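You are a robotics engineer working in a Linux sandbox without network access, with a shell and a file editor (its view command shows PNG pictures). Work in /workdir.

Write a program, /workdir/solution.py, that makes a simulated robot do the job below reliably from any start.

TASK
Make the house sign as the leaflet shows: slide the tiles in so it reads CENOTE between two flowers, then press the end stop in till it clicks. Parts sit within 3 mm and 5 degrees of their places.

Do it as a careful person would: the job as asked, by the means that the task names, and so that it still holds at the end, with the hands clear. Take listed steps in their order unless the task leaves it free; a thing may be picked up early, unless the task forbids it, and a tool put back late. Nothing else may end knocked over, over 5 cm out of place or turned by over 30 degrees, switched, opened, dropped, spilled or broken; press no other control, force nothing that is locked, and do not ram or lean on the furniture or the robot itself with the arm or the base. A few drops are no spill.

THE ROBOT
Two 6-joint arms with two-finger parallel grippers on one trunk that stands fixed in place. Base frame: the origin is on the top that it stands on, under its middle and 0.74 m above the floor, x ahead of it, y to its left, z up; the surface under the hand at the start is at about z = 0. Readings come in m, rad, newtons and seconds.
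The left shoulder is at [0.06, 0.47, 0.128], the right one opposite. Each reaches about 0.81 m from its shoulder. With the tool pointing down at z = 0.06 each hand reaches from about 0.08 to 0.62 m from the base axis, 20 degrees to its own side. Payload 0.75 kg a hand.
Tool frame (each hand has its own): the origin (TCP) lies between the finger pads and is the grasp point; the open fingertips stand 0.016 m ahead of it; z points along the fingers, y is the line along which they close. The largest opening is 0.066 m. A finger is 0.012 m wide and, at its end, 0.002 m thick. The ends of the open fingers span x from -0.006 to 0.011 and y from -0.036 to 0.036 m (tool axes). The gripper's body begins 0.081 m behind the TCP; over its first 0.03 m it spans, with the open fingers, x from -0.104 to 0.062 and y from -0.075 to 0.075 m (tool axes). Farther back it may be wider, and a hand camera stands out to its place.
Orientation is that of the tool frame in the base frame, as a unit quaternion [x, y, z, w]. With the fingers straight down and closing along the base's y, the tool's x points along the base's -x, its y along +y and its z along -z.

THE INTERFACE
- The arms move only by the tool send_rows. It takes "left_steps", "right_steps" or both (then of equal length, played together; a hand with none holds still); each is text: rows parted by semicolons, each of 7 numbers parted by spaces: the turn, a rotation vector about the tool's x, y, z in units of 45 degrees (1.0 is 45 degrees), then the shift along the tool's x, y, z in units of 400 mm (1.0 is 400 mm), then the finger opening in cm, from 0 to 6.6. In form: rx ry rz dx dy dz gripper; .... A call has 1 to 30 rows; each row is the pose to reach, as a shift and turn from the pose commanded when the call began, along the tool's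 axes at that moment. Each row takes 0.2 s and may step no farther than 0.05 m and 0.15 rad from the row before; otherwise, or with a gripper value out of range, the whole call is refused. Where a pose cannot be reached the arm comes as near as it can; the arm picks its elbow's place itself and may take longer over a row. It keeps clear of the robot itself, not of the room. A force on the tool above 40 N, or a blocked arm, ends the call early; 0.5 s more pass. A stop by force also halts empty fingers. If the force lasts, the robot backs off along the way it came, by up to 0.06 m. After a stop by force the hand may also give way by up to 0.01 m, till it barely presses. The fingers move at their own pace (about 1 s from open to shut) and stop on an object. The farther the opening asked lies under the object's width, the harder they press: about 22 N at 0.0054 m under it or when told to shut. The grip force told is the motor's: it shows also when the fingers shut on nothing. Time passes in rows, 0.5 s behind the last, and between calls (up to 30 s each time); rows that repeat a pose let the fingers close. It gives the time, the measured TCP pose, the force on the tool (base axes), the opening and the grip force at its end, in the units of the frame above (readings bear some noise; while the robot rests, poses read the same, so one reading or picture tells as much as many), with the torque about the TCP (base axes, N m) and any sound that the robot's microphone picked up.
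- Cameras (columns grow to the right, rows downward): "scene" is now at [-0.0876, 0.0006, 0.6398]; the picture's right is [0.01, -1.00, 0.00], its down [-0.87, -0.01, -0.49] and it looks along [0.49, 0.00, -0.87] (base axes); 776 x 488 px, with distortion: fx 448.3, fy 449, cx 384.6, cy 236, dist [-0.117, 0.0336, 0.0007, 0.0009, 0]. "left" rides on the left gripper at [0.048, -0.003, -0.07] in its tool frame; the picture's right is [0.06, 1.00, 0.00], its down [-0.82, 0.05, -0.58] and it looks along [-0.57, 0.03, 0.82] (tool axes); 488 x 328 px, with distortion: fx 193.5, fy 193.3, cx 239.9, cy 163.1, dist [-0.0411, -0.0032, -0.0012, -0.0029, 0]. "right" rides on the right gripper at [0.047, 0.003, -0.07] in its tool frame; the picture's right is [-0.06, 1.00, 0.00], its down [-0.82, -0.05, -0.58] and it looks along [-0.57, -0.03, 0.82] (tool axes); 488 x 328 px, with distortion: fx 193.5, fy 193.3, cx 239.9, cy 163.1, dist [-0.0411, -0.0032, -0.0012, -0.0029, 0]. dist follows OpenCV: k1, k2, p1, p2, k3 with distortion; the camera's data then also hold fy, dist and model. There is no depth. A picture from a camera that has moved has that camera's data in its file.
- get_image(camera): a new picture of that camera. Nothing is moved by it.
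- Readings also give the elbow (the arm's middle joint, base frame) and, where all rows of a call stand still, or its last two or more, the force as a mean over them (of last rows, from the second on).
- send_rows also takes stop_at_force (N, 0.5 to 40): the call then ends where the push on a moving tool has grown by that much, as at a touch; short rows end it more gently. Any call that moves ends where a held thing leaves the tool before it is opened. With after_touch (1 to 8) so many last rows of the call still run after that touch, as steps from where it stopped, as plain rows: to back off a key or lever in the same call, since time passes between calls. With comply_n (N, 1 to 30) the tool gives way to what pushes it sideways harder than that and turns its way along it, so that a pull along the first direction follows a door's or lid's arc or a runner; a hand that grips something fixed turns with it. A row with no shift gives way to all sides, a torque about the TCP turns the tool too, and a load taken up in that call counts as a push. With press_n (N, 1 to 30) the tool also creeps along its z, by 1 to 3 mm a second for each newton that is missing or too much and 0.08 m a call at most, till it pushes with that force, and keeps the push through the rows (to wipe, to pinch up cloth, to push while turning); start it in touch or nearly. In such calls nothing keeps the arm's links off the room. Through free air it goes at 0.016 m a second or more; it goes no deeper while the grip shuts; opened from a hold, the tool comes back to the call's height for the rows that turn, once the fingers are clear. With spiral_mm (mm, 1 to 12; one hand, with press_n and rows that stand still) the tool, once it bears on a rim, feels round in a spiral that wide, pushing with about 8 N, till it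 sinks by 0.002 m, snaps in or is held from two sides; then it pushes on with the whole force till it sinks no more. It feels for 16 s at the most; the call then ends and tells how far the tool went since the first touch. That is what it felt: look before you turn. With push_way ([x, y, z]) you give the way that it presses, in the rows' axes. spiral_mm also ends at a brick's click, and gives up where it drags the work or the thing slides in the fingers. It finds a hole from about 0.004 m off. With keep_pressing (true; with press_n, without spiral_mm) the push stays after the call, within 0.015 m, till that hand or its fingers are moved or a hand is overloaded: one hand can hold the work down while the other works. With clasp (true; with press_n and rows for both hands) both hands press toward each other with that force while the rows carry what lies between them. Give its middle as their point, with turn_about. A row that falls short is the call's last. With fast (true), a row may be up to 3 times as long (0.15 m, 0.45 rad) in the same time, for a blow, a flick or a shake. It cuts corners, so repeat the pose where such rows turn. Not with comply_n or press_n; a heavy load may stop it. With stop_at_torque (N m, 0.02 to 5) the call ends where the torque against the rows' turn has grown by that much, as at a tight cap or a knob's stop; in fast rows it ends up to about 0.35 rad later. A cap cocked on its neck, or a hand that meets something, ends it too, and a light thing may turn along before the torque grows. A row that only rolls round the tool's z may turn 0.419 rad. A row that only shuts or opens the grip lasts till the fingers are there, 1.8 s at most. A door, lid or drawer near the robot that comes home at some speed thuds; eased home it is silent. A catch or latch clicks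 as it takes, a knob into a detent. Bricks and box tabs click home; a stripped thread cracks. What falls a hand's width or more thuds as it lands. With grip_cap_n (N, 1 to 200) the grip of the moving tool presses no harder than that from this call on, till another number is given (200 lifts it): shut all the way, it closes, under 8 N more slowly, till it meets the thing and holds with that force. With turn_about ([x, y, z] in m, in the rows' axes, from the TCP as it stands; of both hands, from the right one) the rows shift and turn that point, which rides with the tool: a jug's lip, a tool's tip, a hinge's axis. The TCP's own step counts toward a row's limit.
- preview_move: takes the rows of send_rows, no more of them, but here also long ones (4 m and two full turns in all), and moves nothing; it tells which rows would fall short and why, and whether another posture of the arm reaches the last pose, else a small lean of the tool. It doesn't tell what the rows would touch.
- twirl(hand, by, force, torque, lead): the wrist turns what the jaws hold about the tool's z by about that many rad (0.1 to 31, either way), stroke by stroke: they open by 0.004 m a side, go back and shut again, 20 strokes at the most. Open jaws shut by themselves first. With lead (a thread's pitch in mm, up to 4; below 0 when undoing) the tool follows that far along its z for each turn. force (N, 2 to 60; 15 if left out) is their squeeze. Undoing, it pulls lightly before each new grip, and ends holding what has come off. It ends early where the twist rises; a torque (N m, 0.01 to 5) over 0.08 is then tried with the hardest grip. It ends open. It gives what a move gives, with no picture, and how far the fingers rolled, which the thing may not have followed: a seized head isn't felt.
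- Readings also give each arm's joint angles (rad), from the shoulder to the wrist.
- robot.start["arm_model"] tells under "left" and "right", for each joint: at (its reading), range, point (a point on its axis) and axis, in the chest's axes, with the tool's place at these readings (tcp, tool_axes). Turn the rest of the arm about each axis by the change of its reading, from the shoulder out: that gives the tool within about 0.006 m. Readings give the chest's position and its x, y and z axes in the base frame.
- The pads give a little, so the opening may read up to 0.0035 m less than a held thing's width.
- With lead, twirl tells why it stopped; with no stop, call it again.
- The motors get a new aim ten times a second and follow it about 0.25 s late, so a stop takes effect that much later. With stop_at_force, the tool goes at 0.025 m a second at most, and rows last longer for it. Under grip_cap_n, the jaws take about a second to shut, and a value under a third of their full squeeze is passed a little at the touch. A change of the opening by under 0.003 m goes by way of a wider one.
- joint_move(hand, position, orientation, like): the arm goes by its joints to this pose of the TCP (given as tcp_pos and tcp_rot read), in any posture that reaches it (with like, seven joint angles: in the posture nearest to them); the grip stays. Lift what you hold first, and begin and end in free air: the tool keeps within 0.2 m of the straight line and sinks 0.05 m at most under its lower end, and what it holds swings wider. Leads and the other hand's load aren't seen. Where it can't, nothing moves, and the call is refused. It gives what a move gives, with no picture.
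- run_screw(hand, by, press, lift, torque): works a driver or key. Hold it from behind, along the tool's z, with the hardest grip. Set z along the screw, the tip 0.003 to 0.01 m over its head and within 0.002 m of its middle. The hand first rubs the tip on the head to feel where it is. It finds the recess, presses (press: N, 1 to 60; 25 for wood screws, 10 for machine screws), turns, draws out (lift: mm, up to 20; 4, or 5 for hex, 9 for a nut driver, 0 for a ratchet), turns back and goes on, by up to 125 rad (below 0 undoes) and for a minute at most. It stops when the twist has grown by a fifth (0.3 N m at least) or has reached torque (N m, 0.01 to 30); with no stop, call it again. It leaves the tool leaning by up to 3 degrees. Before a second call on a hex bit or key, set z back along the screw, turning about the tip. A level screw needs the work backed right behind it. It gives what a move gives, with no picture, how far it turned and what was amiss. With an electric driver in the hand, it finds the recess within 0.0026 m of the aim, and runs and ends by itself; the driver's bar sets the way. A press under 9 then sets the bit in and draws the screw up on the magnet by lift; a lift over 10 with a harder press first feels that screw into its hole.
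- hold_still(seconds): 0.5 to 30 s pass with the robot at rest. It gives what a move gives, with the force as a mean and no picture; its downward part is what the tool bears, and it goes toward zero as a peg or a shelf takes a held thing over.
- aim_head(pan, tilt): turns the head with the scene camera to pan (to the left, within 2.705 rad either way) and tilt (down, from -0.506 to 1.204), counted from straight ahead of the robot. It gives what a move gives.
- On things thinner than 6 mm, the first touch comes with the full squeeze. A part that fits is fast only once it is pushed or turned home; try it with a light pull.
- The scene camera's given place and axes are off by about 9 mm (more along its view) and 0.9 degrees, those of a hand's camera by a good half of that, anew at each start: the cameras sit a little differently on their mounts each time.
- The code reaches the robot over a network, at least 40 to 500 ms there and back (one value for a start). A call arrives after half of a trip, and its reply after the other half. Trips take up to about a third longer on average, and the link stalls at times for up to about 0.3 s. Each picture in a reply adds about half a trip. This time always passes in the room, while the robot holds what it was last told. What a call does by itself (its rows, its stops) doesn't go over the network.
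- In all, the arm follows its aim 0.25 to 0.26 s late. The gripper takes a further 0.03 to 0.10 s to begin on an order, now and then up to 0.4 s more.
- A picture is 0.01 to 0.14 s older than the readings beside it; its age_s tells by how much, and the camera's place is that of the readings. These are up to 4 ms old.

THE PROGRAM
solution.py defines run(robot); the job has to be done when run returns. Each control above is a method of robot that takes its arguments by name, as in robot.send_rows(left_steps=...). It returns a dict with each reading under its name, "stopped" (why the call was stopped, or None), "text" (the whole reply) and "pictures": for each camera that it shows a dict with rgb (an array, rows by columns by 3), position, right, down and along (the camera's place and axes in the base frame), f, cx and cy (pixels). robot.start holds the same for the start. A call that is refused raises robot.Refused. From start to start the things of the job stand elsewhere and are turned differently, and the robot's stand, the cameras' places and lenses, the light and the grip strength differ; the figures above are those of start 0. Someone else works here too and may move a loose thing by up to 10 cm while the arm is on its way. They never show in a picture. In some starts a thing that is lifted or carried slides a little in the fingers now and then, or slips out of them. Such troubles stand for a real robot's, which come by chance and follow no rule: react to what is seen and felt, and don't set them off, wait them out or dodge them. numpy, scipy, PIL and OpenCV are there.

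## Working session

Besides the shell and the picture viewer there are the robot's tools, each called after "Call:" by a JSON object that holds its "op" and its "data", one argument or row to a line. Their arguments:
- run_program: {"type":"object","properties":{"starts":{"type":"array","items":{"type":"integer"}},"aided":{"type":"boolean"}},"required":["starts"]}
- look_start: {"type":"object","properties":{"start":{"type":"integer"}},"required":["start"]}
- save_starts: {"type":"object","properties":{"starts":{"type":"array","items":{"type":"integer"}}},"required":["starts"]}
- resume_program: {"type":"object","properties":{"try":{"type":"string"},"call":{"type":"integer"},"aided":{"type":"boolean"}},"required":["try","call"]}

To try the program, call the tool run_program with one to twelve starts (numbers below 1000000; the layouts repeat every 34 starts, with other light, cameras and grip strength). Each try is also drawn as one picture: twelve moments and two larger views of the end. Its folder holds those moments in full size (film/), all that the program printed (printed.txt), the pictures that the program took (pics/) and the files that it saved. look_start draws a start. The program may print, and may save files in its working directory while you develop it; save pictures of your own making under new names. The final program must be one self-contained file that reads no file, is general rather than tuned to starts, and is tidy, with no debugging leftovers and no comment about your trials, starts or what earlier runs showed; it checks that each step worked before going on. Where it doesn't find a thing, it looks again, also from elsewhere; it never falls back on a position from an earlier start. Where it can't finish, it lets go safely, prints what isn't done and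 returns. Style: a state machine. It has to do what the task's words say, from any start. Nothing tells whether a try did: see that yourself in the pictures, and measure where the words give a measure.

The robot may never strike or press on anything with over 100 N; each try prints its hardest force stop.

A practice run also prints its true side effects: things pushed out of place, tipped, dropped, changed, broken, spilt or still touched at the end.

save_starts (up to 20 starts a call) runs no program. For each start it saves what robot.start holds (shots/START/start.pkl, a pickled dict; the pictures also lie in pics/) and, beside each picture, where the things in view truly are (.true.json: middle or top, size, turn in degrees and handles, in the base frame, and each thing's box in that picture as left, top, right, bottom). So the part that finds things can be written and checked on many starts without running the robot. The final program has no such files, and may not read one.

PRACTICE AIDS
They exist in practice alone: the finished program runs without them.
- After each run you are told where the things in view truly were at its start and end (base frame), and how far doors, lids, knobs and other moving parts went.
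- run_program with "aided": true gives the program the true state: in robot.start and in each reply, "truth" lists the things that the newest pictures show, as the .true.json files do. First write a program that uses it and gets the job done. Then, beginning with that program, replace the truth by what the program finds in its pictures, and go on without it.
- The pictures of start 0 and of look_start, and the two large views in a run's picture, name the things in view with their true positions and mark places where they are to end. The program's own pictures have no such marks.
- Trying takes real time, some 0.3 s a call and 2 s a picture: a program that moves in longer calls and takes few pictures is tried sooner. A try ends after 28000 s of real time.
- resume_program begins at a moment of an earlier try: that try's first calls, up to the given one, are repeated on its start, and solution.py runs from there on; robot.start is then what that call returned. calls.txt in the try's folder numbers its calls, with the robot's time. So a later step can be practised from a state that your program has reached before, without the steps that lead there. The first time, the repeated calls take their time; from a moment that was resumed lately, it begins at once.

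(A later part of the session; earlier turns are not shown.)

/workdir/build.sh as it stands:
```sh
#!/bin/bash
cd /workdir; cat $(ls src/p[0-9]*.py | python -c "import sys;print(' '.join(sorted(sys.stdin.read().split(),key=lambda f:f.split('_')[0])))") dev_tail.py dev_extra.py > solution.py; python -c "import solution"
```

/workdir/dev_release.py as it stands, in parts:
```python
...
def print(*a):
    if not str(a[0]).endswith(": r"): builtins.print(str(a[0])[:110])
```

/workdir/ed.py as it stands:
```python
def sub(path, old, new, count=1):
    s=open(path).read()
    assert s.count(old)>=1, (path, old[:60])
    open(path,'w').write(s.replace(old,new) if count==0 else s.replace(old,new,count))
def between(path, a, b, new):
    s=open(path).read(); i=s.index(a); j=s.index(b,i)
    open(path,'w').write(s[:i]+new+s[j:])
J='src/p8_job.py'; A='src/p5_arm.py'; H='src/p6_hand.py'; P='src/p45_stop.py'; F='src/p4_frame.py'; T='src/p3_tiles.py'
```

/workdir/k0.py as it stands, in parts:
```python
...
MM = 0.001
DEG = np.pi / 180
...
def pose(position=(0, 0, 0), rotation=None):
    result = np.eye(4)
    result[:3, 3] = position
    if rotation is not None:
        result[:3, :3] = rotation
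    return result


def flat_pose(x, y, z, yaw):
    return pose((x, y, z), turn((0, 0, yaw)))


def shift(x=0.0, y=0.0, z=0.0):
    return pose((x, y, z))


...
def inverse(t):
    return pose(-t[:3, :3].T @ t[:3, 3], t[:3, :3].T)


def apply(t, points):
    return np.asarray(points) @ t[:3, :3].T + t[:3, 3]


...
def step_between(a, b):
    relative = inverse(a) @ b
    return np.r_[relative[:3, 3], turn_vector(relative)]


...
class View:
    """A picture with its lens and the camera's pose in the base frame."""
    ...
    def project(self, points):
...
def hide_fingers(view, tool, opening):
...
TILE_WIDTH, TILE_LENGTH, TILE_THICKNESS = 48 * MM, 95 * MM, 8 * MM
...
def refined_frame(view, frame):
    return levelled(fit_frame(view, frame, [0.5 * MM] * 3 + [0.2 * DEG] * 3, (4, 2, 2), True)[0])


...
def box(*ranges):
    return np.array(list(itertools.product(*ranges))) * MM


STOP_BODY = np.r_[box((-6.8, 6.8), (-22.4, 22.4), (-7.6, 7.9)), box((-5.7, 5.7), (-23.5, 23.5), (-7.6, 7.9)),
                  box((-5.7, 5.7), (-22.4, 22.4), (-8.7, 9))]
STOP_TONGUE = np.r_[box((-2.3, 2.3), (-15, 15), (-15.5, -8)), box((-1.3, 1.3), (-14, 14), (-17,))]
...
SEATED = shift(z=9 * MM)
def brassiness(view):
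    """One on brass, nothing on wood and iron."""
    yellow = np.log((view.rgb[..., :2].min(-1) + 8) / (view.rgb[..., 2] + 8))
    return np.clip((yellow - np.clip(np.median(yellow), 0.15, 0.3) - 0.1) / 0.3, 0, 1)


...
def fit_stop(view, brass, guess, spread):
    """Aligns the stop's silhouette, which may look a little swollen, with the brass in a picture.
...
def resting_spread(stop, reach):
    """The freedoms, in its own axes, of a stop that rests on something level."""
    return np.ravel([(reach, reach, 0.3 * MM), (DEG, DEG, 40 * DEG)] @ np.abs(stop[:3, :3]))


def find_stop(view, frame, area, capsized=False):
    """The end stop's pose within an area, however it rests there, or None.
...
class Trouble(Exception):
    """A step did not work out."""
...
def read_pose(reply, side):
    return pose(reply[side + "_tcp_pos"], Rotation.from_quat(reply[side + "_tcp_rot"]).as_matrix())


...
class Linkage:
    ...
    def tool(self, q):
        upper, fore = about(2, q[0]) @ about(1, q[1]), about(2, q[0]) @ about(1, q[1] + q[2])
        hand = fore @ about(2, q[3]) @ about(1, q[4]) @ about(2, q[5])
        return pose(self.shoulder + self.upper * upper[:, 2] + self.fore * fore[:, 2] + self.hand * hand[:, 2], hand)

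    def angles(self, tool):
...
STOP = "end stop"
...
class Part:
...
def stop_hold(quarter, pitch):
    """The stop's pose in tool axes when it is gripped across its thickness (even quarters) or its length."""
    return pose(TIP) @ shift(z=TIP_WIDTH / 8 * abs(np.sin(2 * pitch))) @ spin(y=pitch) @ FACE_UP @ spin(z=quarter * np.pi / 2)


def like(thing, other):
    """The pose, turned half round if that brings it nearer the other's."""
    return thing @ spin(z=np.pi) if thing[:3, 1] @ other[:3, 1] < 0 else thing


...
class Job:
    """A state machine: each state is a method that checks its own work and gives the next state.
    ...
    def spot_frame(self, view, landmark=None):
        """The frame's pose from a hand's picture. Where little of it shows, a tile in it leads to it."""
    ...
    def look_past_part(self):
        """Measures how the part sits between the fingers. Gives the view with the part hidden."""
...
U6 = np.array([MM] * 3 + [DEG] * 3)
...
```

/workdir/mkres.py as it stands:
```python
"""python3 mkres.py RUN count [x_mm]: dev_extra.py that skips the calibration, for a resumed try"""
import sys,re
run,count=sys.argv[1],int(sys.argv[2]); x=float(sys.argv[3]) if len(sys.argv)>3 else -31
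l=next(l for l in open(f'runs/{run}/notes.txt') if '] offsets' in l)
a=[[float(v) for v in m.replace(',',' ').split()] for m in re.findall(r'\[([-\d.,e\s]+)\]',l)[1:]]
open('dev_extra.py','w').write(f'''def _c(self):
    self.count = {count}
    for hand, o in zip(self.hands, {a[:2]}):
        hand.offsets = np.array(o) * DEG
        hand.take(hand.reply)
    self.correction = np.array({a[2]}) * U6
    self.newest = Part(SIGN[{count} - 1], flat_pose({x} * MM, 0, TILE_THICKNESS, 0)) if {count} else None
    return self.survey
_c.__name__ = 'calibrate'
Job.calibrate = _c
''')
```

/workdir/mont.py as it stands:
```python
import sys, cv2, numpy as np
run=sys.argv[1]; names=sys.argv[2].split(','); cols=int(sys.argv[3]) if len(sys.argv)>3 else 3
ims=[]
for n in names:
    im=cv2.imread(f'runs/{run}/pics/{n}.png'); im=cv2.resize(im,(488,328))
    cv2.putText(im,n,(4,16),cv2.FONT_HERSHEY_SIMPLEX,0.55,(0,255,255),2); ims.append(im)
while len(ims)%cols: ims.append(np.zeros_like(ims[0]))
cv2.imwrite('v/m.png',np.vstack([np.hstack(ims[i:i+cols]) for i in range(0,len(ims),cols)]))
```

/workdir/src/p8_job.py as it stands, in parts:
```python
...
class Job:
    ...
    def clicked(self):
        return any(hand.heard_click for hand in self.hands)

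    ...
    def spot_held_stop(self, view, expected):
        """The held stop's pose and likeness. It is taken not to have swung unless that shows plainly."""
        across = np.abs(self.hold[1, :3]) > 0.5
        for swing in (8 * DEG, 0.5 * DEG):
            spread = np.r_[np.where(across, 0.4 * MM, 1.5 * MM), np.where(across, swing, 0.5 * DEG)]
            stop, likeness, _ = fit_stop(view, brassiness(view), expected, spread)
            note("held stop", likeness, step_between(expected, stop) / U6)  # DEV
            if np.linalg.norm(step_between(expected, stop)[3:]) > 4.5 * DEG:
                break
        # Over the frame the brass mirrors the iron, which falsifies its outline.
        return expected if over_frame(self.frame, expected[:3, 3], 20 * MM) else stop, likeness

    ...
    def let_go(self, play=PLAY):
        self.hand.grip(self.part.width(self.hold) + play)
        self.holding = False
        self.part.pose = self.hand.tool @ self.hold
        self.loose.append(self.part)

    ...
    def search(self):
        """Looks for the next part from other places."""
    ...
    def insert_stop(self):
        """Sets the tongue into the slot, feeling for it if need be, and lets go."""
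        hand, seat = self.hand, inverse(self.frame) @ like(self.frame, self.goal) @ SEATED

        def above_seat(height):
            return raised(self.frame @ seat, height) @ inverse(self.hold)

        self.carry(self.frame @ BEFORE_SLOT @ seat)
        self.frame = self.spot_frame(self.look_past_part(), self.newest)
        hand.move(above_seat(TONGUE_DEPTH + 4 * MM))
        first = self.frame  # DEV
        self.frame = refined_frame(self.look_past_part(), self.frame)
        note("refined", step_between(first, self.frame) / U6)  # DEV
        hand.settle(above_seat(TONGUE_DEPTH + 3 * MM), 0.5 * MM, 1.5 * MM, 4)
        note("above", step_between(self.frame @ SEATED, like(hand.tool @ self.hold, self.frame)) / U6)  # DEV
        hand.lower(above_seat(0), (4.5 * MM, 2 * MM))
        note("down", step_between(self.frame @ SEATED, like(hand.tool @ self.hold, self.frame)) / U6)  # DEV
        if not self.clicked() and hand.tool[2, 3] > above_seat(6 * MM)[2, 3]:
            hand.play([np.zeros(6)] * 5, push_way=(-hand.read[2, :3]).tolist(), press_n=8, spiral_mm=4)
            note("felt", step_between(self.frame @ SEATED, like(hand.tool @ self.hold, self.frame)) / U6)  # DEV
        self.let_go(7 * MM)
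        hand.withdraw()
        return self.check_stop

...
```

View /workdir/v/m.png

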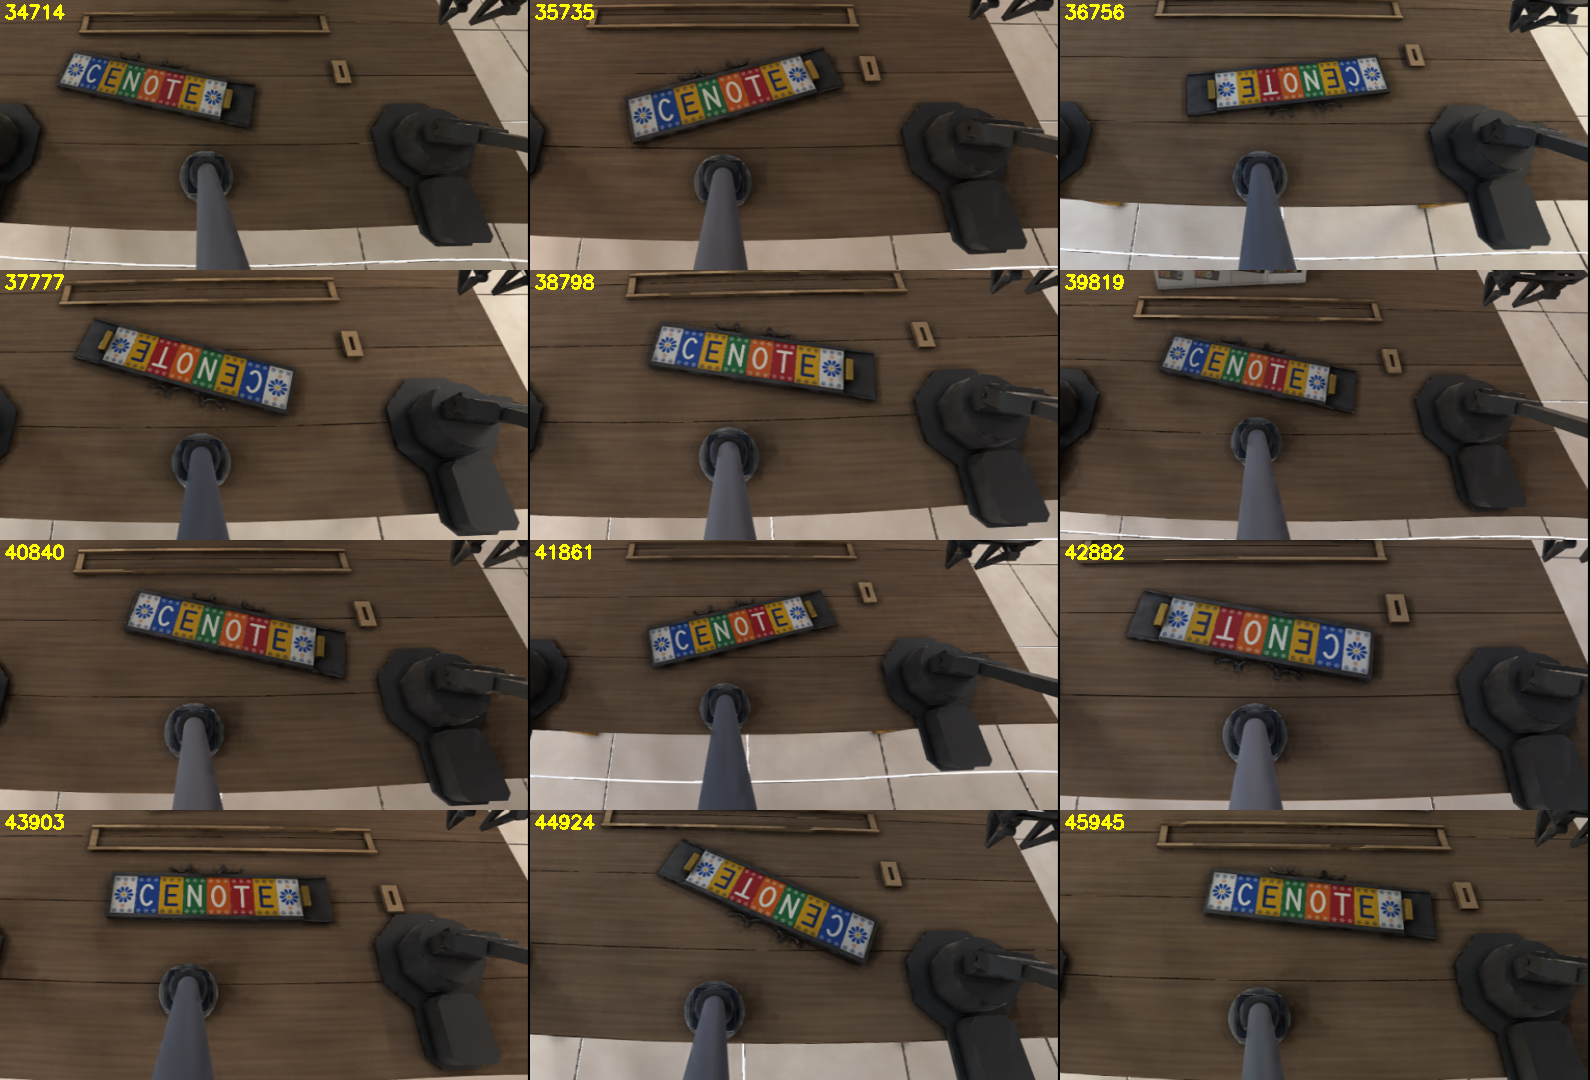

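```bash
cd /workdir && cat > chk.py <<'EOF'
import numpy as np
# frame (x,y,yaw), then the 8 tiles and the stop (x,y), from the true end positions
D={34714:[(220,115,-102),(251,311),(241,264),(189,30),(220,170),(210,123),(199,76),(230,217),(179,-17),(172,-50)],
35735:[(203,-25,-74),(231,-161),(149,115),(163,69),(176,23),(190,-23),(204,-69),(217,-115),(136,161),(239,-193)],
36756:[(202,-64,97),(198,75),(234,-211),(204,27),(222,-116),(216,-68),(210,-20),(228,-163),(240,-259),(193,108)],
37777:[(195,40,72.5),(146,-153),(161,-107),(234,122),(191,-16),(205,30),(220,76),(176,-61),(249,168),(258,199)],
38798:[(209,-76,-101),(171,-209),(225,74),(179,-161),(207,-20),(198,-67),(189,-114),(216,27),(234,121),(164,-241)],
39819:[(180,-4,-102),(139,-137),(200,145),(189,98),(179,51),(169,4),(159,-43),(149,-90),(209,192),(132,-169)],
40840:[(220,-92,-104),(174,-223),(245,56),(233,10),(221,-37),(209,-83),(197,-130),(185,-176),(256,103),(166,-255)],
41861:[(210,-43,-76),(233,-179),(161,99),(173,53),(185,7),(197,-40),(209,-86),(221,-133),(149,146),(241,-212)],
42882:[(181,12,79),(221,145),(164,-137),(212,98),(183,-43),(193,4),(202,51),(174,-90),(154,-184),(227,177)],
43903:[(212,-65,-91),(198,-203),(201,85),(199,-155),(200,-11),(199,-59),(199,-107),(201,37),(201,133),(197,-236)],
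44924:[(224,-91,64),(296,28),(170,-231),(274,-15),(212,-145),(232,-101),(254,-58),(190,-188),(149,-274),(310,57)],
45945:[(240,-122,-96),(249,77),(244,29),(219,-210),(234,-66),(229,-114),(224,-162),(239,-19),(213,-257),(209,-290)]}
for k,v in D.items():
    x,y,a=v[0]; a=np.radians(a); p=(np.array(v[1:])-(x,y))@np.array([[np.cos(a),-np.sin(a)],[np.sin(a),np.cos(a)]])
    t=p[:8][np.argsort(p[:8,0])]; s=p[8]
    print(k,'along',np.round(t[:,0]-s[0]+33+48*np.arange(7,-1,-1),1),'across',np.round(t[:,1]-s[1],1),'stop',s.round(1))
EOF
python3 chk.py; cat runs/035_start40840/printed.txt | head; ls runs/035_start40840/pics | grep png | tail -32 | tr '\n' ' '; grep -v "send_rows$\|get_image$" runs/035_start40840/calls.txt | tail -22
```

```text
34714 along [-0.5 -0.5 -0.2 -0.2 -0.1  0.1 -0.8 -0.7] across [ 2.2  2.2  1.2  1.2  1.2  0.2 -0.  -0. ] stop [171.4 -12.6]
35735 along [ 0.3  0.1  0.2  0.   0.1  0.2 -0.   0. ] across [-1.4 -1.6 -0.8 -1.  -0.2  0.5  0.4  1.1] stop [171.4 -11.7]
36756 along [-1.  -0.6 -0.2 -0.9 -0.5 -0.1 -0.7 -0.4] across [-1.9 -1.8 -1.7 -1.5 -1.4 -1.3 -1.  -0.9] stop [171.8 -12. ]
37777 along [-0.4 -0.   0.4 -0.2 -0.1  0.3  0.3  0.7] across [ 1.   0.5  0.  -0.8 -0.3 -0.7 -0.3 -0.7] stop [170.6 -12.3]
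38798 along [ 0.3  0.1  0.  -0.1 -0.3 -0.4 -0.4  0.3] across [-0.4 -0.2 -0.1  0.   0.2  0.3 -0.5  0.8] stop [170.6 -12.7]
39819 along [-0.1 -0.3 -0.   0.   0.1  0.1  0.2  0.2] across [0.3 1.2 0.2 0.2 0.2 0.2 0.2 0.2] stop [171.4 -12.6]
40840 along [-0.1  0.1 -0.3  0.2 -0.3  0.2 -0.2  0. ] across [ 0.7  1.4  0.9  0.6  0.1 -0.2 -0.7  0. ] stop [171.2 -13. ]
41861 along [-0.6 -0.1 -0.6 -1.  -0.5 -1.  -0.5 -1. ] across [-2.7 -2.4 -1.9 -1.4 -1.1 -0.6 -0.3  0.2] stop [171.5 -10.8]
42882 along [0.7 0.7 0.8 0.6 0.7 0.5 0.6 0.4] across [ 2.8  1.9  1.1  1.2  0.4  0.5 -0.3 -0.2] stop [170.7 -13.7]
43903 along [-0. -0. -0. -0. -0. -0. -0. -0.] across [-2.4 -1.6 -0.8 -0.9 -1.1 -0.3  0.6  0.4] stop [171.2 -12. ]
44924 along [0.9 0.8 0.2 0.5 0.8 1.1 0.5 0.8] across [-0.4 -0.4  0.5 -0.5  0.8 -0.1  0.8 -0.1] stop [170.7 -12.4]
45945 along [-0.2  0.1  0.3 -0.4 -0.1  0.1  0.4 -0.2] across [1.4 1.5 1.5 1.4 1.5 1.5 1.6 0.5] stop [170.3 -13.3]
lay_tile: stopped in row 12 (right hand): the held thing left the tool; the commanded pose is now the measured one
pass_tile: stopped in row 10 (left hand): the held thing left the tool; the commanded pose is now the measured one
lay_tile: stopped in row 14 (right hand): the held thing left the tool; the commanded pose is now the measured one
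check_stop: the end stop does not stand at its slot
rest_stop: stopped in row 9 (right hand): the held thing left the tool; the commanded pose is now the measured one
Done: the sign reads CENOTE between two flowers and the end stop has clicked home.
469_scene.png 471_right.png 473_right.png 490_scene.png 492_right.png 494_right.png 503_right.png 510_scene.png 512_right.png 514_right.png 522_right.png 525_right.png 535_right.png 537_right.png 545_right.png 547_right.png 556_right.png 559_right.png 568_right.png 571_right.png 577_right.png 579_right.png 588_right.png 590_right.png 593_right.png 606_right.png 612_right.png 620_right.png 622_right.png 624_right.png 635_right.png 643_right.png 1 0.8 s joint_move
9 11.2 s joint_move
16 22.1 s aim_head
48 146.4 s joint_move
169 366.5 s joint_move
206 449.1 s joint_move
322 659.0 s joint_move
331 677.4 s joint_move
420 881.9 s joint_move
438 934.8 s joint_move
444 949.3 s joint_move
462 998.5 s joint_move
555 1192.3 s joint_move
583 1232.6 s joint_move
```

```bash
cd /workdir && ls runs/035_start40840/pics | grep png | awk -F_ '$1>425 && $1<475' | tr '\n' ' '; N=$(ls runs/035_start40840/pics | grep png | awk -F_ '$1>=440 && $1<=495' | sed 's/.png//' | tail -9 | tr '\n' ',' | sed 's/,$//'); echo; echo $N; python3 mont.py 035_start40840 $N 3; sed -n 410,470p runs/035_start40840/calls.txt | awk '{printf "%s:%s:%s ", $1,$2,substr($4,1,1)}'
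```

```text
427_right.png 438_right.png 440_scene.png 442_right.png 444_right.png 452_right.png 454_right.png 456_right.png 467_right.png 469_scene.png 471_right.png 473_right.png 
454_right,456_right,467_right,469_scene,471_right,473_right,490_scene,492_right,494_right
410:852.3:g 411:855.6:s 412:855.7:g 413:857.7:s 414:857.8:g 415:859.4:s 416:861.2:s 417:878.4:s 418:879.4:s 419:881.1:s 420:881.9:j 421:883.9:s 422:884.7:s 423:885.5:s 424:885.6:g 425:889.2:s 426:889.3:g 427:911.8:s 428:911.9:g 429:922.9:s 430:923.0:g 431:924.9:s 432:926.5:s 433:928.1:s 434:929.7:s 435:931.3:s 436:932.8:s 437:934.0:s 438:934.8:j 439:938.1:s 440:939.7:s 441:941.9:s 442:947.3:s 443:948.5:s 444:949.3:j 445:952.9:s 446:953.0:g 447:975.4:s 448:975.6:g 449:981.6:s 450:981.7:g 451:983.6:s 452:985.3:s 453:986.9:s 454:988.5:s 455:990.1:s 456:990.9:s 457:991.9:s 458:993.9:s 459:994.0:g 460:996.5:s 461:997.6:s 462:998.5:j 463:999.5:s 464:1003.9:s 465:1004.0:g 466:1021.5:s 467:1021.6:g 468:1027.0:s 469:1027.1:g 470:1029.0:s 
```

View /workdir/v/m.png

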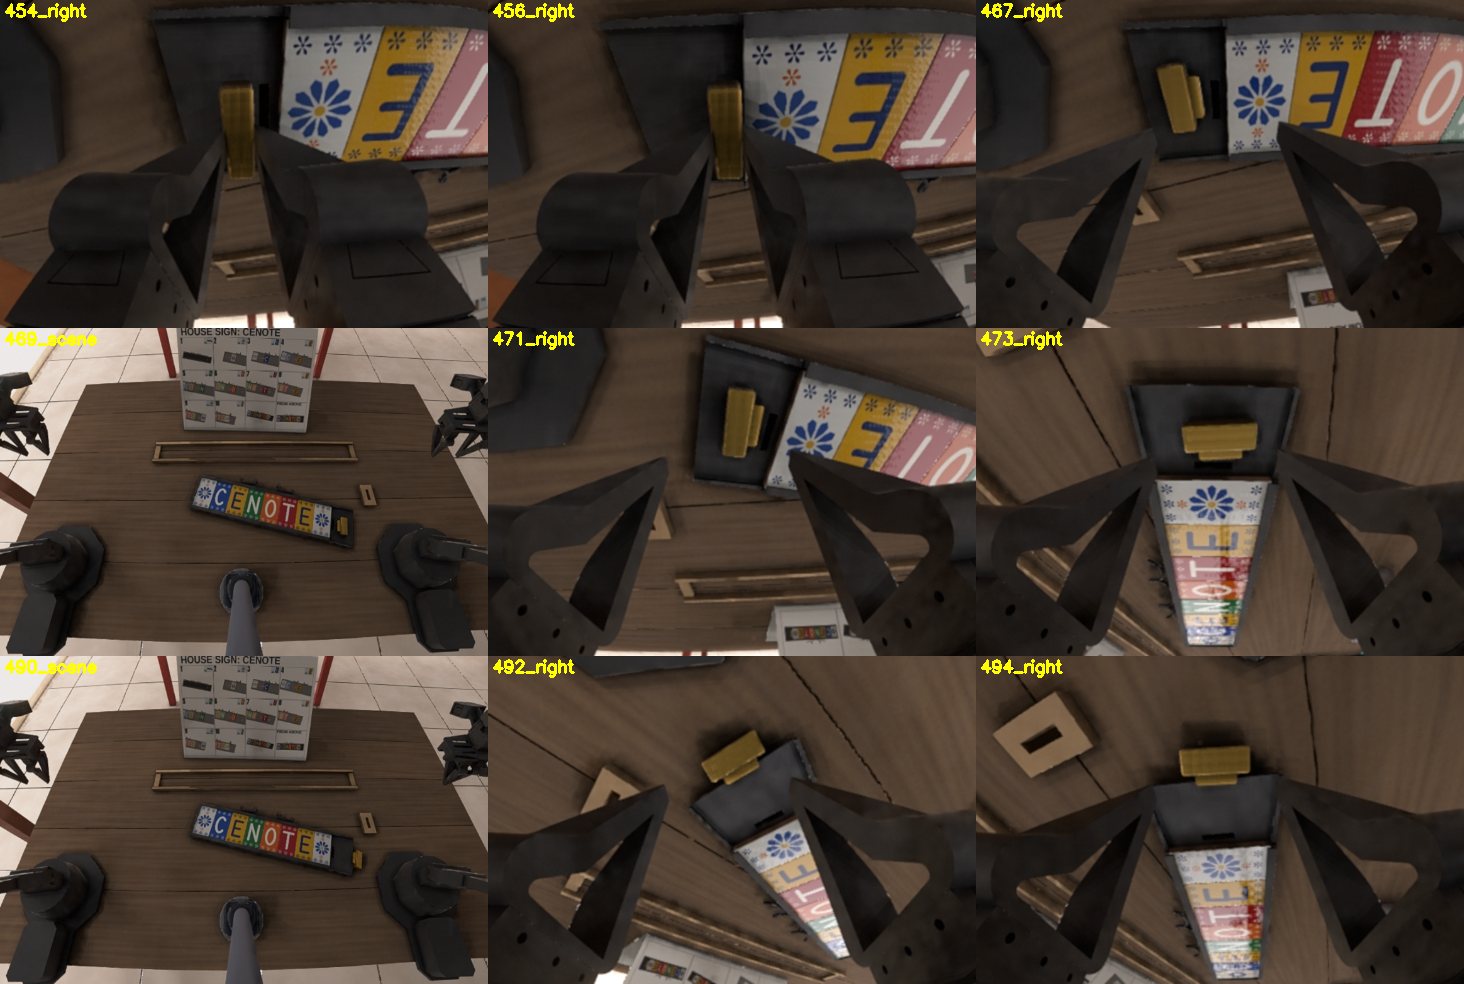

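```bash
cd /workdir && : > dev_extra.py && ./build.sh
```

```text
(no output)
```

Call:
{"op": "run_program", "data": {
  "starts": [40840],
  "aided": true
}}

```text
start 40840: the program ran to its end; ended at 751 s after 387 calls; force stops 0; side effects: none; picture: runs/036_start40840/film.png
truly, at the start (base frame, m): iron sign frame middle [0.22, -0.093, 0.01], turned -104.0 degrees; flower tile middle [0.408, -0.169, 0.016], turned -94.0 degrees; letter tile middle [0.405, 0.07, 0.016], turned -90.0 degrees; letter tile middle [0.405, -0.33, 0.016], turned 90.0 degrees; letter tile middle [0.273, 0.237, 0.004], turned -84.0 degrees; letter tile middle [0.41, -0.088, 0.016], turned -92.0 degrees; letter tile middle [0.407, 0.136, 0.016], turned 91.0 degrees; letter tile middle [0.405, -0.01, 0.016], turned -90.0 degrees; flower tile middle [0.405, -0.25, 0.016], turned -90.0 degrees; end stop middle [0.25, -0.38, 0.017], turned -90.0 degrees; leaflet middle [0.586, -0.02, 0.133], turned -92.0 degrees
truly, at the end (base frame, m): iron sign frame middle [0.221, -0.092, 0.01], turned -104.0 degrees; flower tile middle [0.256, 0.103, 0.014], turned -104.0 degrees; letter tile middle [0.244, 0.056, 0.014], turned -104.0 degrees; letter tile middle [0.233, 0.01, 0.014], turned -104.0 degrees; letter tile middle [0.222, -0.037, 0.014], turned -104.0 degrees; letter tile middle [0.21, -0.083, 0.014], turned -104.0 degrees; letter tile middle [0.199, -0.13, 0.014], turned -104.0 degrees; letter tile middle [0.187, -0.177, 0.014], turned -104.0 degrees; flower tile middle [0.176, -0.223, 0.014], turned -104.0 degrees; end stop middle [0.167, -0.255, 0.015], turned -104.0 degrees
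pass_tile: stopped in row 9 (left hand): the held thing left the tool; the commanded pose is now the measured one
pass_tile: stopped in row 11 (left hand): the held thing left the tool; the commanded pose is now the measured one
Done: the sign reads CENOTE between two flowers and the end stop has clicked home.
```

```bash
cd /workdir && md5sum solution.py final_v4.py && wc -c dev_extra.py && diff -rq src src_bak_034; grep "offsets" runs/036_start40840/notes.txt; sed -n 392,424p runs/035_start40840/calls.txt | awk '{printf "%s:%s:%s ", $1,$2,substr($4,1,1)}'; echo; awk '/== inspect_stop/{f=1} f' runs/036_start40840/notes.txt | grep -v "in line\|stage\|^$" | cut -c1-170 | head -50
```

```text
f06d80e5a6782880f62db4113a3d0c79  solution.py
80675058f647f50e013b1fca3b804c95  final_v4.py
0 dev_extra.py
[34] offsets [array([ 0.97, -0.46,  0.95, -0.96,  1.22,  0.91]), array([-0.75, -0.23,  0.52,  3.22, -0.35, -1.66])] [-2.7   3.69  9.62  0.36  0.36 -0.02]
392:805.3:s 393:807.6:s 394:810.2:s 395:811.8:s 396:811.9:g 397:815.6:s 398:815.6:g 399:836.3:s 400:836.4:g 401:840.8:s 402:840.9:g 403:842.8:s 404:844.4:s 405:846.0:s 406:847.6:s 407:849.2:s 408:850.2:s 409:852.2:s 410:852.3:g 411:855.6:s 412:855.7:g 413:857.7:s 414:857.8:g 415:859.4:s 416:861.2:s 417:878.4:s 418:879.4:s 419:881.1:s 420:881.9:j 421:883.9:s 422:884.7:s 423:885.5:s 424:885.6:g 
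[351] == inspect_stop 8 right 679.50
[353] stop [ 248.2  -378.85   18.94   -0.12    0.22  -89.06] [-0. -0.  1.] [-0.11  2.22 -0.07]
[353] == fetch_stop 8 right 701.00
[353] plan stop 0.34 right 0 0.00 1 [ 164.46 -253.96   20.19   -0.     -0.   -103.22]
[355] again 0.98168963 [-0.22  0.49 -0.09 -0.14  0.13 -0.23]
[360] grasp miss [-0.63 -0.12 -0.58] -2.30
[361] gripped 13.10 30.80
[363] held stop 0.9909811 [ 0.27  0.75  0.19 -3.9   0.01  0.22]
[363] held stop 0.99010307 [ 0.34  0.6  -0.7  -0.08  0.01  0.24]
[363] held 0.99010307 [ 0.34  0.6  -0.7  -0.08  0.01  0.24]
[363] == insert_stop 8 right 717.30
[365] held stop 0.99384135 [-0.06  1.52 -0.06 -4.11 -0.09 -0.21]
[365] held stop 0.9932741 [-0.01  1.59 -1.14 -0.09 -0.06 -0.12]
[365] held 0.9932741 [0. 0. 0. 0. 0. 0.]
[365] landmark 0.89 [-0.03 -0.15 -0.08  0.    0.   -0.26]
[365] frame {'rim': (67, 1.0), 'end': (28, 1.0), 'slot': (25, 1.0), 'lip': (45, 1.0)} [ 0.02  0.02 -0.89 -0.    0.04 -0.15]
[367] held stop 0.9879239 [-0.14  1.63  0.16 -4.74 -0.14 -0.07]
[367] held 0.9879239 [0. 0. 0. 0. 0. 0.]
[367] refined [-0.22  0.15  0.11  0.    0.   -0.01]
[370] above [ 0.25 -0.2  10.9   0.3  -0.03 -0.09]
[372] down [-0.02  0.83  4.27  0.25 -0.04 -0.16]
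[376] == check_stop 8 right 734.70
[379] landmark 0.76 [0.23 0.08 1.53 0.   0.   0.18]
[379] frame {'rim': (126, 0.99), 'end': (27, 1.0), 'slot': (0, 0.0), 'lip': (79, 0.99)} [-0.42  0.16 -1.25 -0.12  0.04 -0.14]
[379] check 0.95349526 [ 0.96  2.21  0.85 -0.13 -0.02  0.32] False
[379] == press_stop 8 right 737.10
[382] TEXT None ['heard: snap']
[382] pressed 0.00 0.98 [-0.53 -0.22 18.99] [-2.7, -2.3, 0.7] True
[383] == check_stop 8 right 744.90
[386] landmark 0.75 [ 0.64 -0.37  1.37  0.    0.    0.24]
[386] frame {'rim': (128, 0.98), 'end': (27, 1.0), 'slot': (0, 0.0), 'lip': (79, 0.96)} [-0.49  0.19 -1.38 -0.1   0.01 -0.15]
[386] check 0.95752585 [ 0.42  1.48  1.16 -0.03 -0.05  1.06] True
[386] == restore_frame 8 right 747.40
[386] == finish 8 right 747.40
[387] == report 8 right 751.00
```

```bash
cd /workdir && cat > t55.py <<'EOF'
import glob,re,numpy as np
n=0; downs=[]
for f in sorted(glob.glob('runs/0[12][0-9]_*/notes.txt')+glob.glob('runs/03*_*/notes.txt')):
    if int(f[5:8])<19: continue
    L=open(f).read().split('\n')
    for i,l in enumerate(L):
        if '== insert_stop' not in l: continue
        seg=[]
        for k in L[i+1:]:
            if re.search('== (fetch_stop|recover|restore_frame|insert_stop)',k): seg.append(k); break
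            seg.append(k)
        d=[k for k in seg if '] down' in k]
        if not d: continue
        n+=1; v=[float(x) for x in re.search(r'down \[(.*?)\]',d[0])[1].split()]; downs.append(v[:3])
        ok='restore_frame' in seg[-1]
        if not ok or any('] felt' in k for k in seg):
            print(f[5:-10],'OK' if ok else 'FAIL')
            for k in seg:
                if re.search(r'\] (down|felt|TEXT|check|TROUBLE)',k) or ('held stop' in k and not ok): print('     ',k[:210])
print(n,np.percentile(downs,[0,10,50,90,100],axis=0).round(1))
EOF
python3 t55.py | cut -c1-200 | tail -90
```

```text
020_start10210 OK
      [402] down [-1.28 -3.15  6.23 -0.43  0.45 -0.11]
      [403] TEXT stopped in row 5 (left hand): it sank and bears again, or is held from two sides; the commanded pose is now the measured one ['the left tool went since the first touch: [0.0006, 0.0, 
      [403] felt [-1.43 -4.97 -0.36 -1.32  1.16 -0.42]
      [409] check 0.9727877 [-0.01 -1.71  0.23  0.23 -0.14  1.22] True
023_start16336 OK
      [313] down [-1.78  0.49  7.26  0.12  0.13 -0.12]
      [314] TEXT stopped in row 5 (right hand): it sank and bears again, or is held from two sides; the commanded pose is now the measured one ['the right tool went since the first touch: [-0.0059, -0
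      [314] felt [ 0.45 -4.63 -1.64  1.47  1.32 -0.24]
      [320] check 0.96771 [0.43 1.15 1.86 0.   0.12 1.85] True
023_start18378 FAIL
      [345] held stop 0.9986307 [-0.23  0.11  0.16  0.69 -0.06  0.02]
      [345] held stop 0.9986706 [-0.23  0.06  0.33  0.02 -0.06  0.02]
      [347] held stop 0.998562 [-0.24  0.2   0.21  1.91 -0.05  0.29]
      [347] held stop 0.9985656 [-0.24  0.06  0.67  0.05 -0.05  0.3 ]
      [353] down [ 1.08 -1.1   5.26 -0.12 -0.44  0.16]
      [363] check 0.9960435 [ 4.43 -6.62  0.51  0.01 -0.01 -0.16] False
023_start18378 FAIL
      [372] held stop 0.98876166 [ 0.58  0.42  2.13 -4.84  0.07 -0.19]
      [374] held stop 0.98039305 [ 0.54 -0.18  1.9  -3.08  0.14 -0.06]
      [374] held stop 0.9790698 [ 0.44 -0.28  2.58 -0.08  0.05  0.05]
      [380] down [0.59 0.52 1.53 0.2  0.07 0.16]
      [386] check 0.97889405 [-0.16 -2.08  0.85  0.33  0.57 -1.21] False
023_start18378 OK
      [405] down [-1.3  -0.94  6.61 -0.07  0.56 -0.01]
      [406] TEXT stopped in row 5 (left hand): it sank and bears again, or is held from two sides; the commanded pose is now the measured one ['the left tool went since the first touch: [-0.0001, 0.00
      [406] felt [-0.29 -1.08 -0.41  0.27  0.86  0.15]
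      [412] check 0.9684404 [-0.45 -2.11  0.38  0.26 -0.35  0.54] True
031_start121 OK
      [550] down [ 0.96  0.11  7.94 -0.13  0.32  0.01]
      [551] TEXT stopped in row 5 (left hand): it sank and bears again, or is held from two sides; the commanded pose is now the measured one ['the left tool went since the first touch: [-0.001, 0.000
      [551] felt [-0.77  0.67 -0.03 -0.34  0.9   0.04]
      [558] check 0.97608185 [-1.05  1.51  1.49 -0.22 -0.1   1.16] True
033_start127 FAIL
      [563] held stop 0.9960716 [ 0.15  0.77  0.52 -1.15  0.02  0.08]
      [563] held stop 0.9960045 [ 0.14  0.82  0.23 -0.03  0.02  0.09]
      [565] held stop 0.99598104 [ 0.21  0.78  0.22 -0.84  0.01  0.12]
      [565] held stop 0.99588925 [ 0.2   0.85 -0.05 -0.03  0.01  0.11]
      [568] down [ 0.38  0.1   1.45  0.13 -0.19 -0.04]
      [574] check 0.9867472 [ 0.28 -0.79  1.02  0.28 -0.09  0.45] False
033_start127 FAIL
      [592] held stop 0.98613346 [ 0.01 -1.28 -1.76 15.46 -0.03 -0.09]
      [594] held stop 0.98263305 [ 0.1  -1.26 -1.55 16.49  0.01 -0.07]
      [596] down [ 0.14 -0.16  7.73 -0.03  0.37  0.17]
      [597] TEXT None ['the left tool went since the first touch: [-0.0019, 0.004, -0.0038]']
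      [597] felt [ 1.14  1.26  3.99  0.26  2.18 -1.02]
      [606] check 0.98050755 [12.06 -2.31 -0.28 -0.61  0.96 -0.8 ] False
033_start127 FAIL
      [619] held stop 0.9940002 [-0.3   0.95 -0.63 -7.1  -0.09 -0.04]
      [621] held stop 0.9932869 [-0.28  0.91 -0.36 -7.31 -0.07 -0.05]
      [623] down [ 0.33 -1.17  5.06  0.01 -0.12  0.03]
      [633] check 0.97761786 [ 0.02 -2.67  2.01  0.09 -0.16  0.45] False
033_start133 OK
      [397] down [-1.72 -1.16  9.92 -0.45  0.1  -0.43]
      [398] TEXT stopped in row 5 (left hand): it sank and bears again, or is held from two sides; the commanded pose is now the measured one ['the left tool went since the first touch: [-0.0002, 0.00
      [398] felt [-0.36 -0.47  0.28 -0.95  0.78 -0.53]
      [404] check 0.96398336 [ 0.01 -2.04 -0.3   0.19 -0.37 -0.03] True
47 [[-1.8 -3.2  0.7]
 [-0.6 -1.   1.5]
 [ 0.   0.   3.1]
 [ 0.6  0.8  6.4]
 [ 1.1  1.5  9.9]]
```

```bash
cd /workdir && cp solution.py k0.py && cat > t56.py <<'EOF'
import pickle,json,numpy as np,cv2
import k0 as s
from k0 import *
s.note=lambda *a:print('   ',*a)
start,log=pickle.load(open('runs/036_start40840/log.pkl','rb')); V=pickle.load(open('runs/036_start40840/views.pkl','rb'))
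v=next(v for v in V if v['side']=='right'); rep=log[v['n']-1][2]; raw=View(rep['pictures']['right'])
given=inverse(read_pose(rep['state'],'right'))@raw.pose; mount=inverse(v['tool'])@v['pose']
class R: pass
r=R(); r.start=start; j=Job(r); h=j.hand=j.hands[1]; h.offsets=np.array([-0.75,-0.23,0.52,3.22,-0.35,-1.66])*DEG; h.mount=mount
def load(n,opening):
    d=json.load(open(f'runs/035_start40840/pics/{n}_right.json')); d['rgb']=cv2.imread(f'runs/035_start40840/pics/{n}_right.png')[...,::-1]
    view=View(d); h.tool=h.links.tool(h.links.angles(view.pose@inverse(given))+h.offsets); view.pose=h.tool@mount; hide_fingers(view,h.tool,opening); return view
j.frame=next(v for v in V[::-1])['frame']
view=load(442,0.066); stop=find_stop(view,j.frame,(0.1,0.4,-0.5,-0.25)); print('442',step_between(np.eye(4),stop)/U6)
view=load(444,0.066); stop,l,_=fit_stop(view,brassiness(view),stop,resting_spread(stop,5*MM)); print('444',step_between(np.eye(4),stop)/U6,l)
j.part=Part(STOP,stop); j.hold=stop_hold(0,0); ims=[]
for n in (452,454,456):
    view=load(n,0.0131); h.look=lambda:view; print(n,'tool',h.tool[:3,3]/MM); j.look_past_part(); print('  hold',step_between(stop_hold(0,0),j.hold)/U6)
    if n>452:
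        j.frame=j.spot_frame(view,Part('*',flat_pose(-33*MM,0,TILE_THICKNESS,0))) if n==454 else refined_frame(view,j.frame)
        print('  stop to seat',step_between(j.frame@SEATED,like(h.tool@j.hold,j.frame))/U6)
    im=cv2.resize(view.rgb.astype(np.uint8)[...,::-1],None,fx=4,fy=4,interpolation=cv2.INTER_CUBIC); im=(255*(im/255)**0.6).astype(np.uint8)
    for c,col in ((apply(h.tool@j.hold,STOP_BODY),(0,255,0)),(apply(h.tool@j.hold,STOP_TONGUE),(255,255,0)),(apply(j.frame,box((-2.9,2.9),(-15.1,15.1),(0,))),(0,0,255))):
        cv2.polylines(im,[cv2.convexHull(np.round((view.project(c)+.5)*4-.5).astype(np.int32))],True,col)
    ims.append(im[200:850,720:1220])
cv2.imwrite('v/m.png',np.hstack(ims))
EOF
python3 t56.py
```

```text
442 [ 248.59 -378.75   18.93    0.04    0.23  -88.93]
444 [ 248.68 -378.61   18.82   -0.16    0.33  -89.08] 0.97689885
452 tool [ 252.36 -378.04   50.06]
    held stop 0.99003637 [ 0.28  0.51  0.07 -4.42 -0.05  0.21]
    held stop 0.98947865 [ 0.33  0.14 -0.7  -0.08 -0.02  0.24]
    held 0.98947865 [ 0.33  0.14 -0.7  -0.08 -0.02  0.24]
  hold [ 0.33  0.14 -0.7  -0.08 -0.02  0.24]
454 tool [ 164.1  -270.66   52.92]
    held stop 0.9924785 [-0.07  1.04 -0.17 -1.73 -0.1  -0.24]
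    held stop 0.9925923 [-0.06  1.02 -0.54 -0.04 -0.09 -0.18]
    held 0.9925923 [0. 0. 0. 0. 0. 0.]
  hold [ 0.33  0.14 -0.7  -0.08 -0.02  0.24]
    landmark 0.8857295629524778 [ 0.86 -0.58  0.25  0.    0.   -0.04]
    frame {'rim': (40, 0.95), 'end': (29, 1.0), 'slot': (25, 1.0), 'lip': (42, 0.98)} [-0.02 -0.21 -1.16 -0.03  0.1   0.06]
  stop to seat [16.26  1.6  19.25  4.74 -0.13  0.17]
456 tool [ 165.97 -255.3    43.52]
    held stop 0.985914 [-0.07  1.17 -0.37 -2.14 -0.09 -0.13]
    held stop 0.9857955 [-0.04  1.13 -0.82 -0.05 -0.08 -0.08]
    held 0.9857955 [0. 0. 0. 0. 0. 0.]
  hold [ 0.33  0.14 -0.7  -0.08 -0.02  0.24]
  stop to seat [ 1.13 -0.49  9.91  4.53  0.02  0.04]
```

View /workdir/v/m.png

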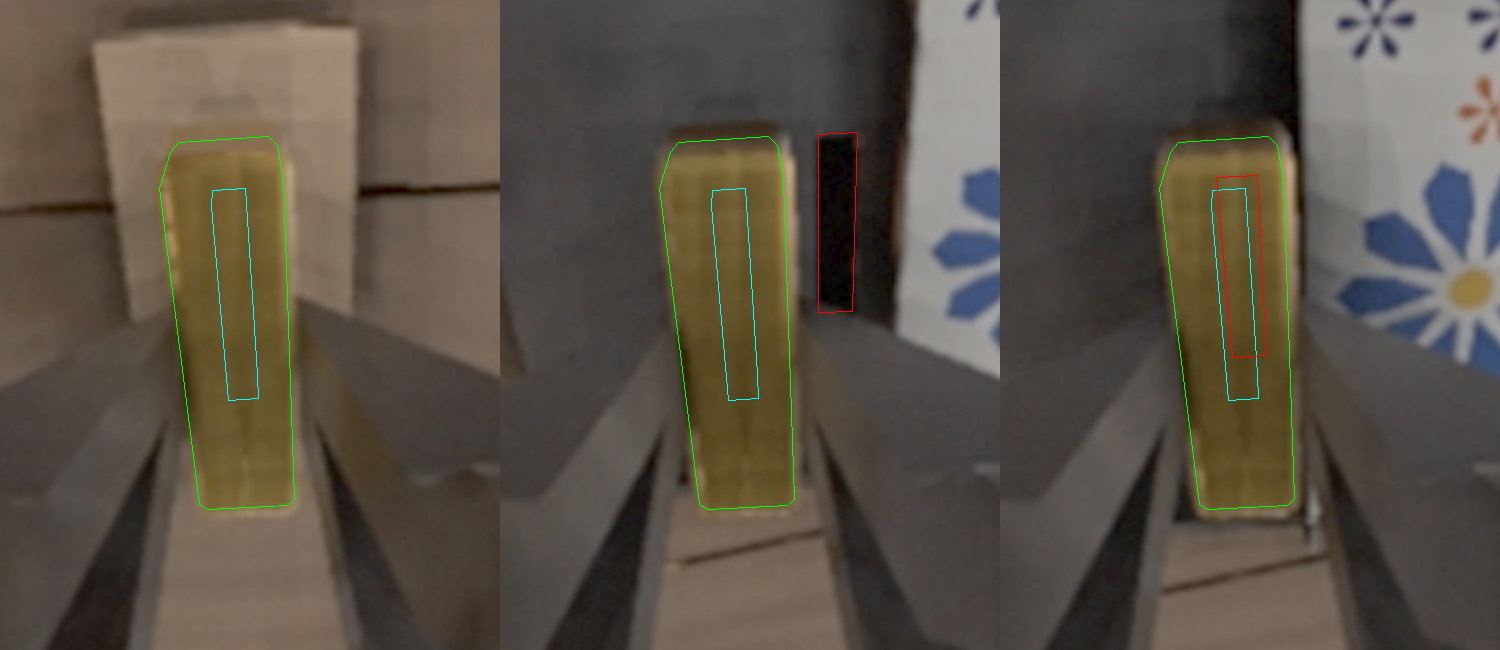

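```bash
cd /workdir && cat > t57.py <<'EOF'
import glob,re,numpy as np
rows=[]
for f in sorted(glob.glob('runs/0[23][0-9]_*/notes.txt')):
    if int(f[5:8])<23: continue
    L=open(f).read().split('\n')
    for i,l in enumerate(L):
        if '== insert_stop' not in l: continue
        k=i
        while 'gripped' not in L[k]: k-=1
        first=[x for x in L[k:i] if 'held stop' in x]
        if not first: continue
        seg=[]
        for x in L[i+1:]:
            seg.append(x)
            if re.search('== (fetch_stop|recover|restore_frame|insert_stop)',x): break
        def val(x): return [float(v) for v in re.search(r'held stop \S+ \[(.*?)\]',x)[1].split()]
        later={}
        for x in seg:
            if 'held stop' in x: later.setdefault(x.split(']')[0],val(x))
        d=[x for x in seg if '] down' in x]
        rows.append((val(first[0])[3],'%s sw %5.1f dy %4.1f dz %4.1f later %s down %s %s %s'%(f[5:-10],val(first[0])[3],*val(first[0])[1:3],[v[3] for v in later.values()],
            re.search(r'down \[(.*?)\]',d[0])[1].split()[2] if d else '-','felt' if any('] felt' in x for x in seg) else '',seg[-1].split()[2])))
rows.sort(key=lambda r:abs(r[0])); print(len(rows),np.percentile([abs(r[0]) for r in rows],[25,50,75,90]))
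for r in rows[-24:]: print(r[1])
EOF
python3 t57.py
```

```text
55 [1.44  2.54  4.72  9.666]
023_start20420 sw  -3.1 dy -0.7 dz -0.3 later [-2.9, -4.46] down 3.07  restore_frame
028_start56155 sw  -3.3 dy  0.3 dz  1.2 later [-6.48, -7.2] down 5.19  restore_frame
023_start18378 sw  -3.3 dy -0.1 dz  1.9 later [-4.84, -3.08] down 1.53  fetch_stop
023_start16336 sw   3.9 dy  0.2 dz -0.6 later [11.46, 9.18] down 7.26 felt restore_frame
036_start40840 sw  -3.9 dy  0.8 dz  0.2 later [-4.11, -4.74] down 4.27  restore_frame
028_start57176 sw   4.1 dy -0.2 dz -0.8 later [1.7, 1.99] down 2.52  restore_frame
028_start49008 sw  -4.2 dy -0.1 dz -1.3 later [-7.62, -5.69] down 0.69  restore_frame
023_start15315 sw  -4.2 dy -0.1 dz -0.5 later [-11.12, -9.6] down 1.54  restore_frame
031_start106 sw   4.2 dy -0.2 dz -0.6 later [] down -  recover
031_start118 sw   4.7 dy -0.8 dz -0.6 later [9.16, 3.72] down 3.18  restore_frame
023_start13273 sw   4.8 dy  0.3 dz  0.6 later [1.41, 3.58] down 1.98  restore_frame
031_start109 sw  -6.7 dy  1.2 dz -1.4 later [] down -  recover
023_start21441 sw  -7.2 dy  1.8 dz  0.1 later [0.85, -0.46] down 2.6  restore_frame
034_start127 sw   7.5 dy  0.8 dz -0.2 later [2.48, 4.05] down 3.42  restore_frame
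023_start17357 sw  -7.6 dy  0.1 dz -1.0 later [-6.06, -6.85] down 3.81  restore_frame
033_start127 sw  -8.7 dy  0.9 dz -0.3 later [-7.1, -7.31] down 5.06  fetch_stop
031_start118 sw  -9.3 dy  1.0 dz -1.6 later [] down -  recover
033_start136 sw  -9.6 dy  1.3 dz -0.8 later [1.67, 0.64] down 4.22  restore_frame
023_start14294 sw  -9.7 dy  1.1 dz -1.0 later [0.28, 3.13] down 4.23  restore_frame
023_start18378 sw  10.0 dy  0.9 dz -0.2 later [10.98, 10.22] down 6.61 felt restore_frame
023_start10210 sw -10.1 dy  0.5 dz -1.6 later [0.31, -1.14] down 4.46  restore_frame
033_start127 sw  14.8 dy -1.4 dz -1.8 later [15.46, 16.49] down 7.73 felt fetch_stop
033_start127 sw -15.6 dy  0.3 dz -2.2 later [] down -  recover
033_start127 sw  15.8 dy -0.8 dz -1.1 later [] down -  recover
```

```bash
cd /workdir && cat > e53.py <<'EOF'
from ed import *
sub(J, "[3:]) > 4.5 * DEG:\n                break", "[3:]) > 6 * DEG:\n                break")
sub(J, '''like(hand.tool @ self.hold, self.frame)) / U6)  # DEV
        self.let_go(7 * MM)
''', '''like(hand.tool @ self.hold, self.frame)) / U6)  # DEV
            if not self.clicked() and hand.tool[2, 3] > above_seat(5 * MM)[2, 3]:
                raise Trouble("the end stop's tongue does not find the slot")
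        self.let_go(7 * MM)
''')
EOF
python3 e53.py && python3 mkres.py 036_start40840 8 -33 && cat >> dev_extra.py <<'EOF'
_rf, _n = refined_frame, [0]
def refined_frame(view, frame):
    _n[0] += 1
    return _rf(view, frame) @ shift(10 * MM * (_n[0] == 1))
EOF
./build.sh && grep -n "def insert_stop" -A30 solution.py | grep -v DEV | tail -14
```

```text
1877-        hand.lower(above_seat(0), (4.5 * MM, 2 * MM))
1879-        if not self.clicked() and hand.tool[2, 3] > above_seat(6 * MM)[2, 3]:
1880-            hand.play([np.zeros(6)] * 5, push_way=(-hand.read[2, :3]).tolist(), press_n=8, spiral_mm=4)
1882-            if not self.clicked() and hand.tool[2, 3] > above_seat(5 * MM)[2, 3]:
1883-                raise Trouble("the end stop's tongue does not find the slot")
1884-        self.let_go(7 * MM)
1885-        hand.withdraw()
1886-        return self.check_stop
1887-
1888-    def check_stop(self):
1889-        """Sees whether the stop stands in its slot."""
1890-        self.hover(self.frame @ shift(z=12 * MM), yaw_of(self.frame) + np.array([90, -90]) * DEG)
1891-        self.hand.grip(WIDE_OPEN)
1892-        view = self.hand.look()
```

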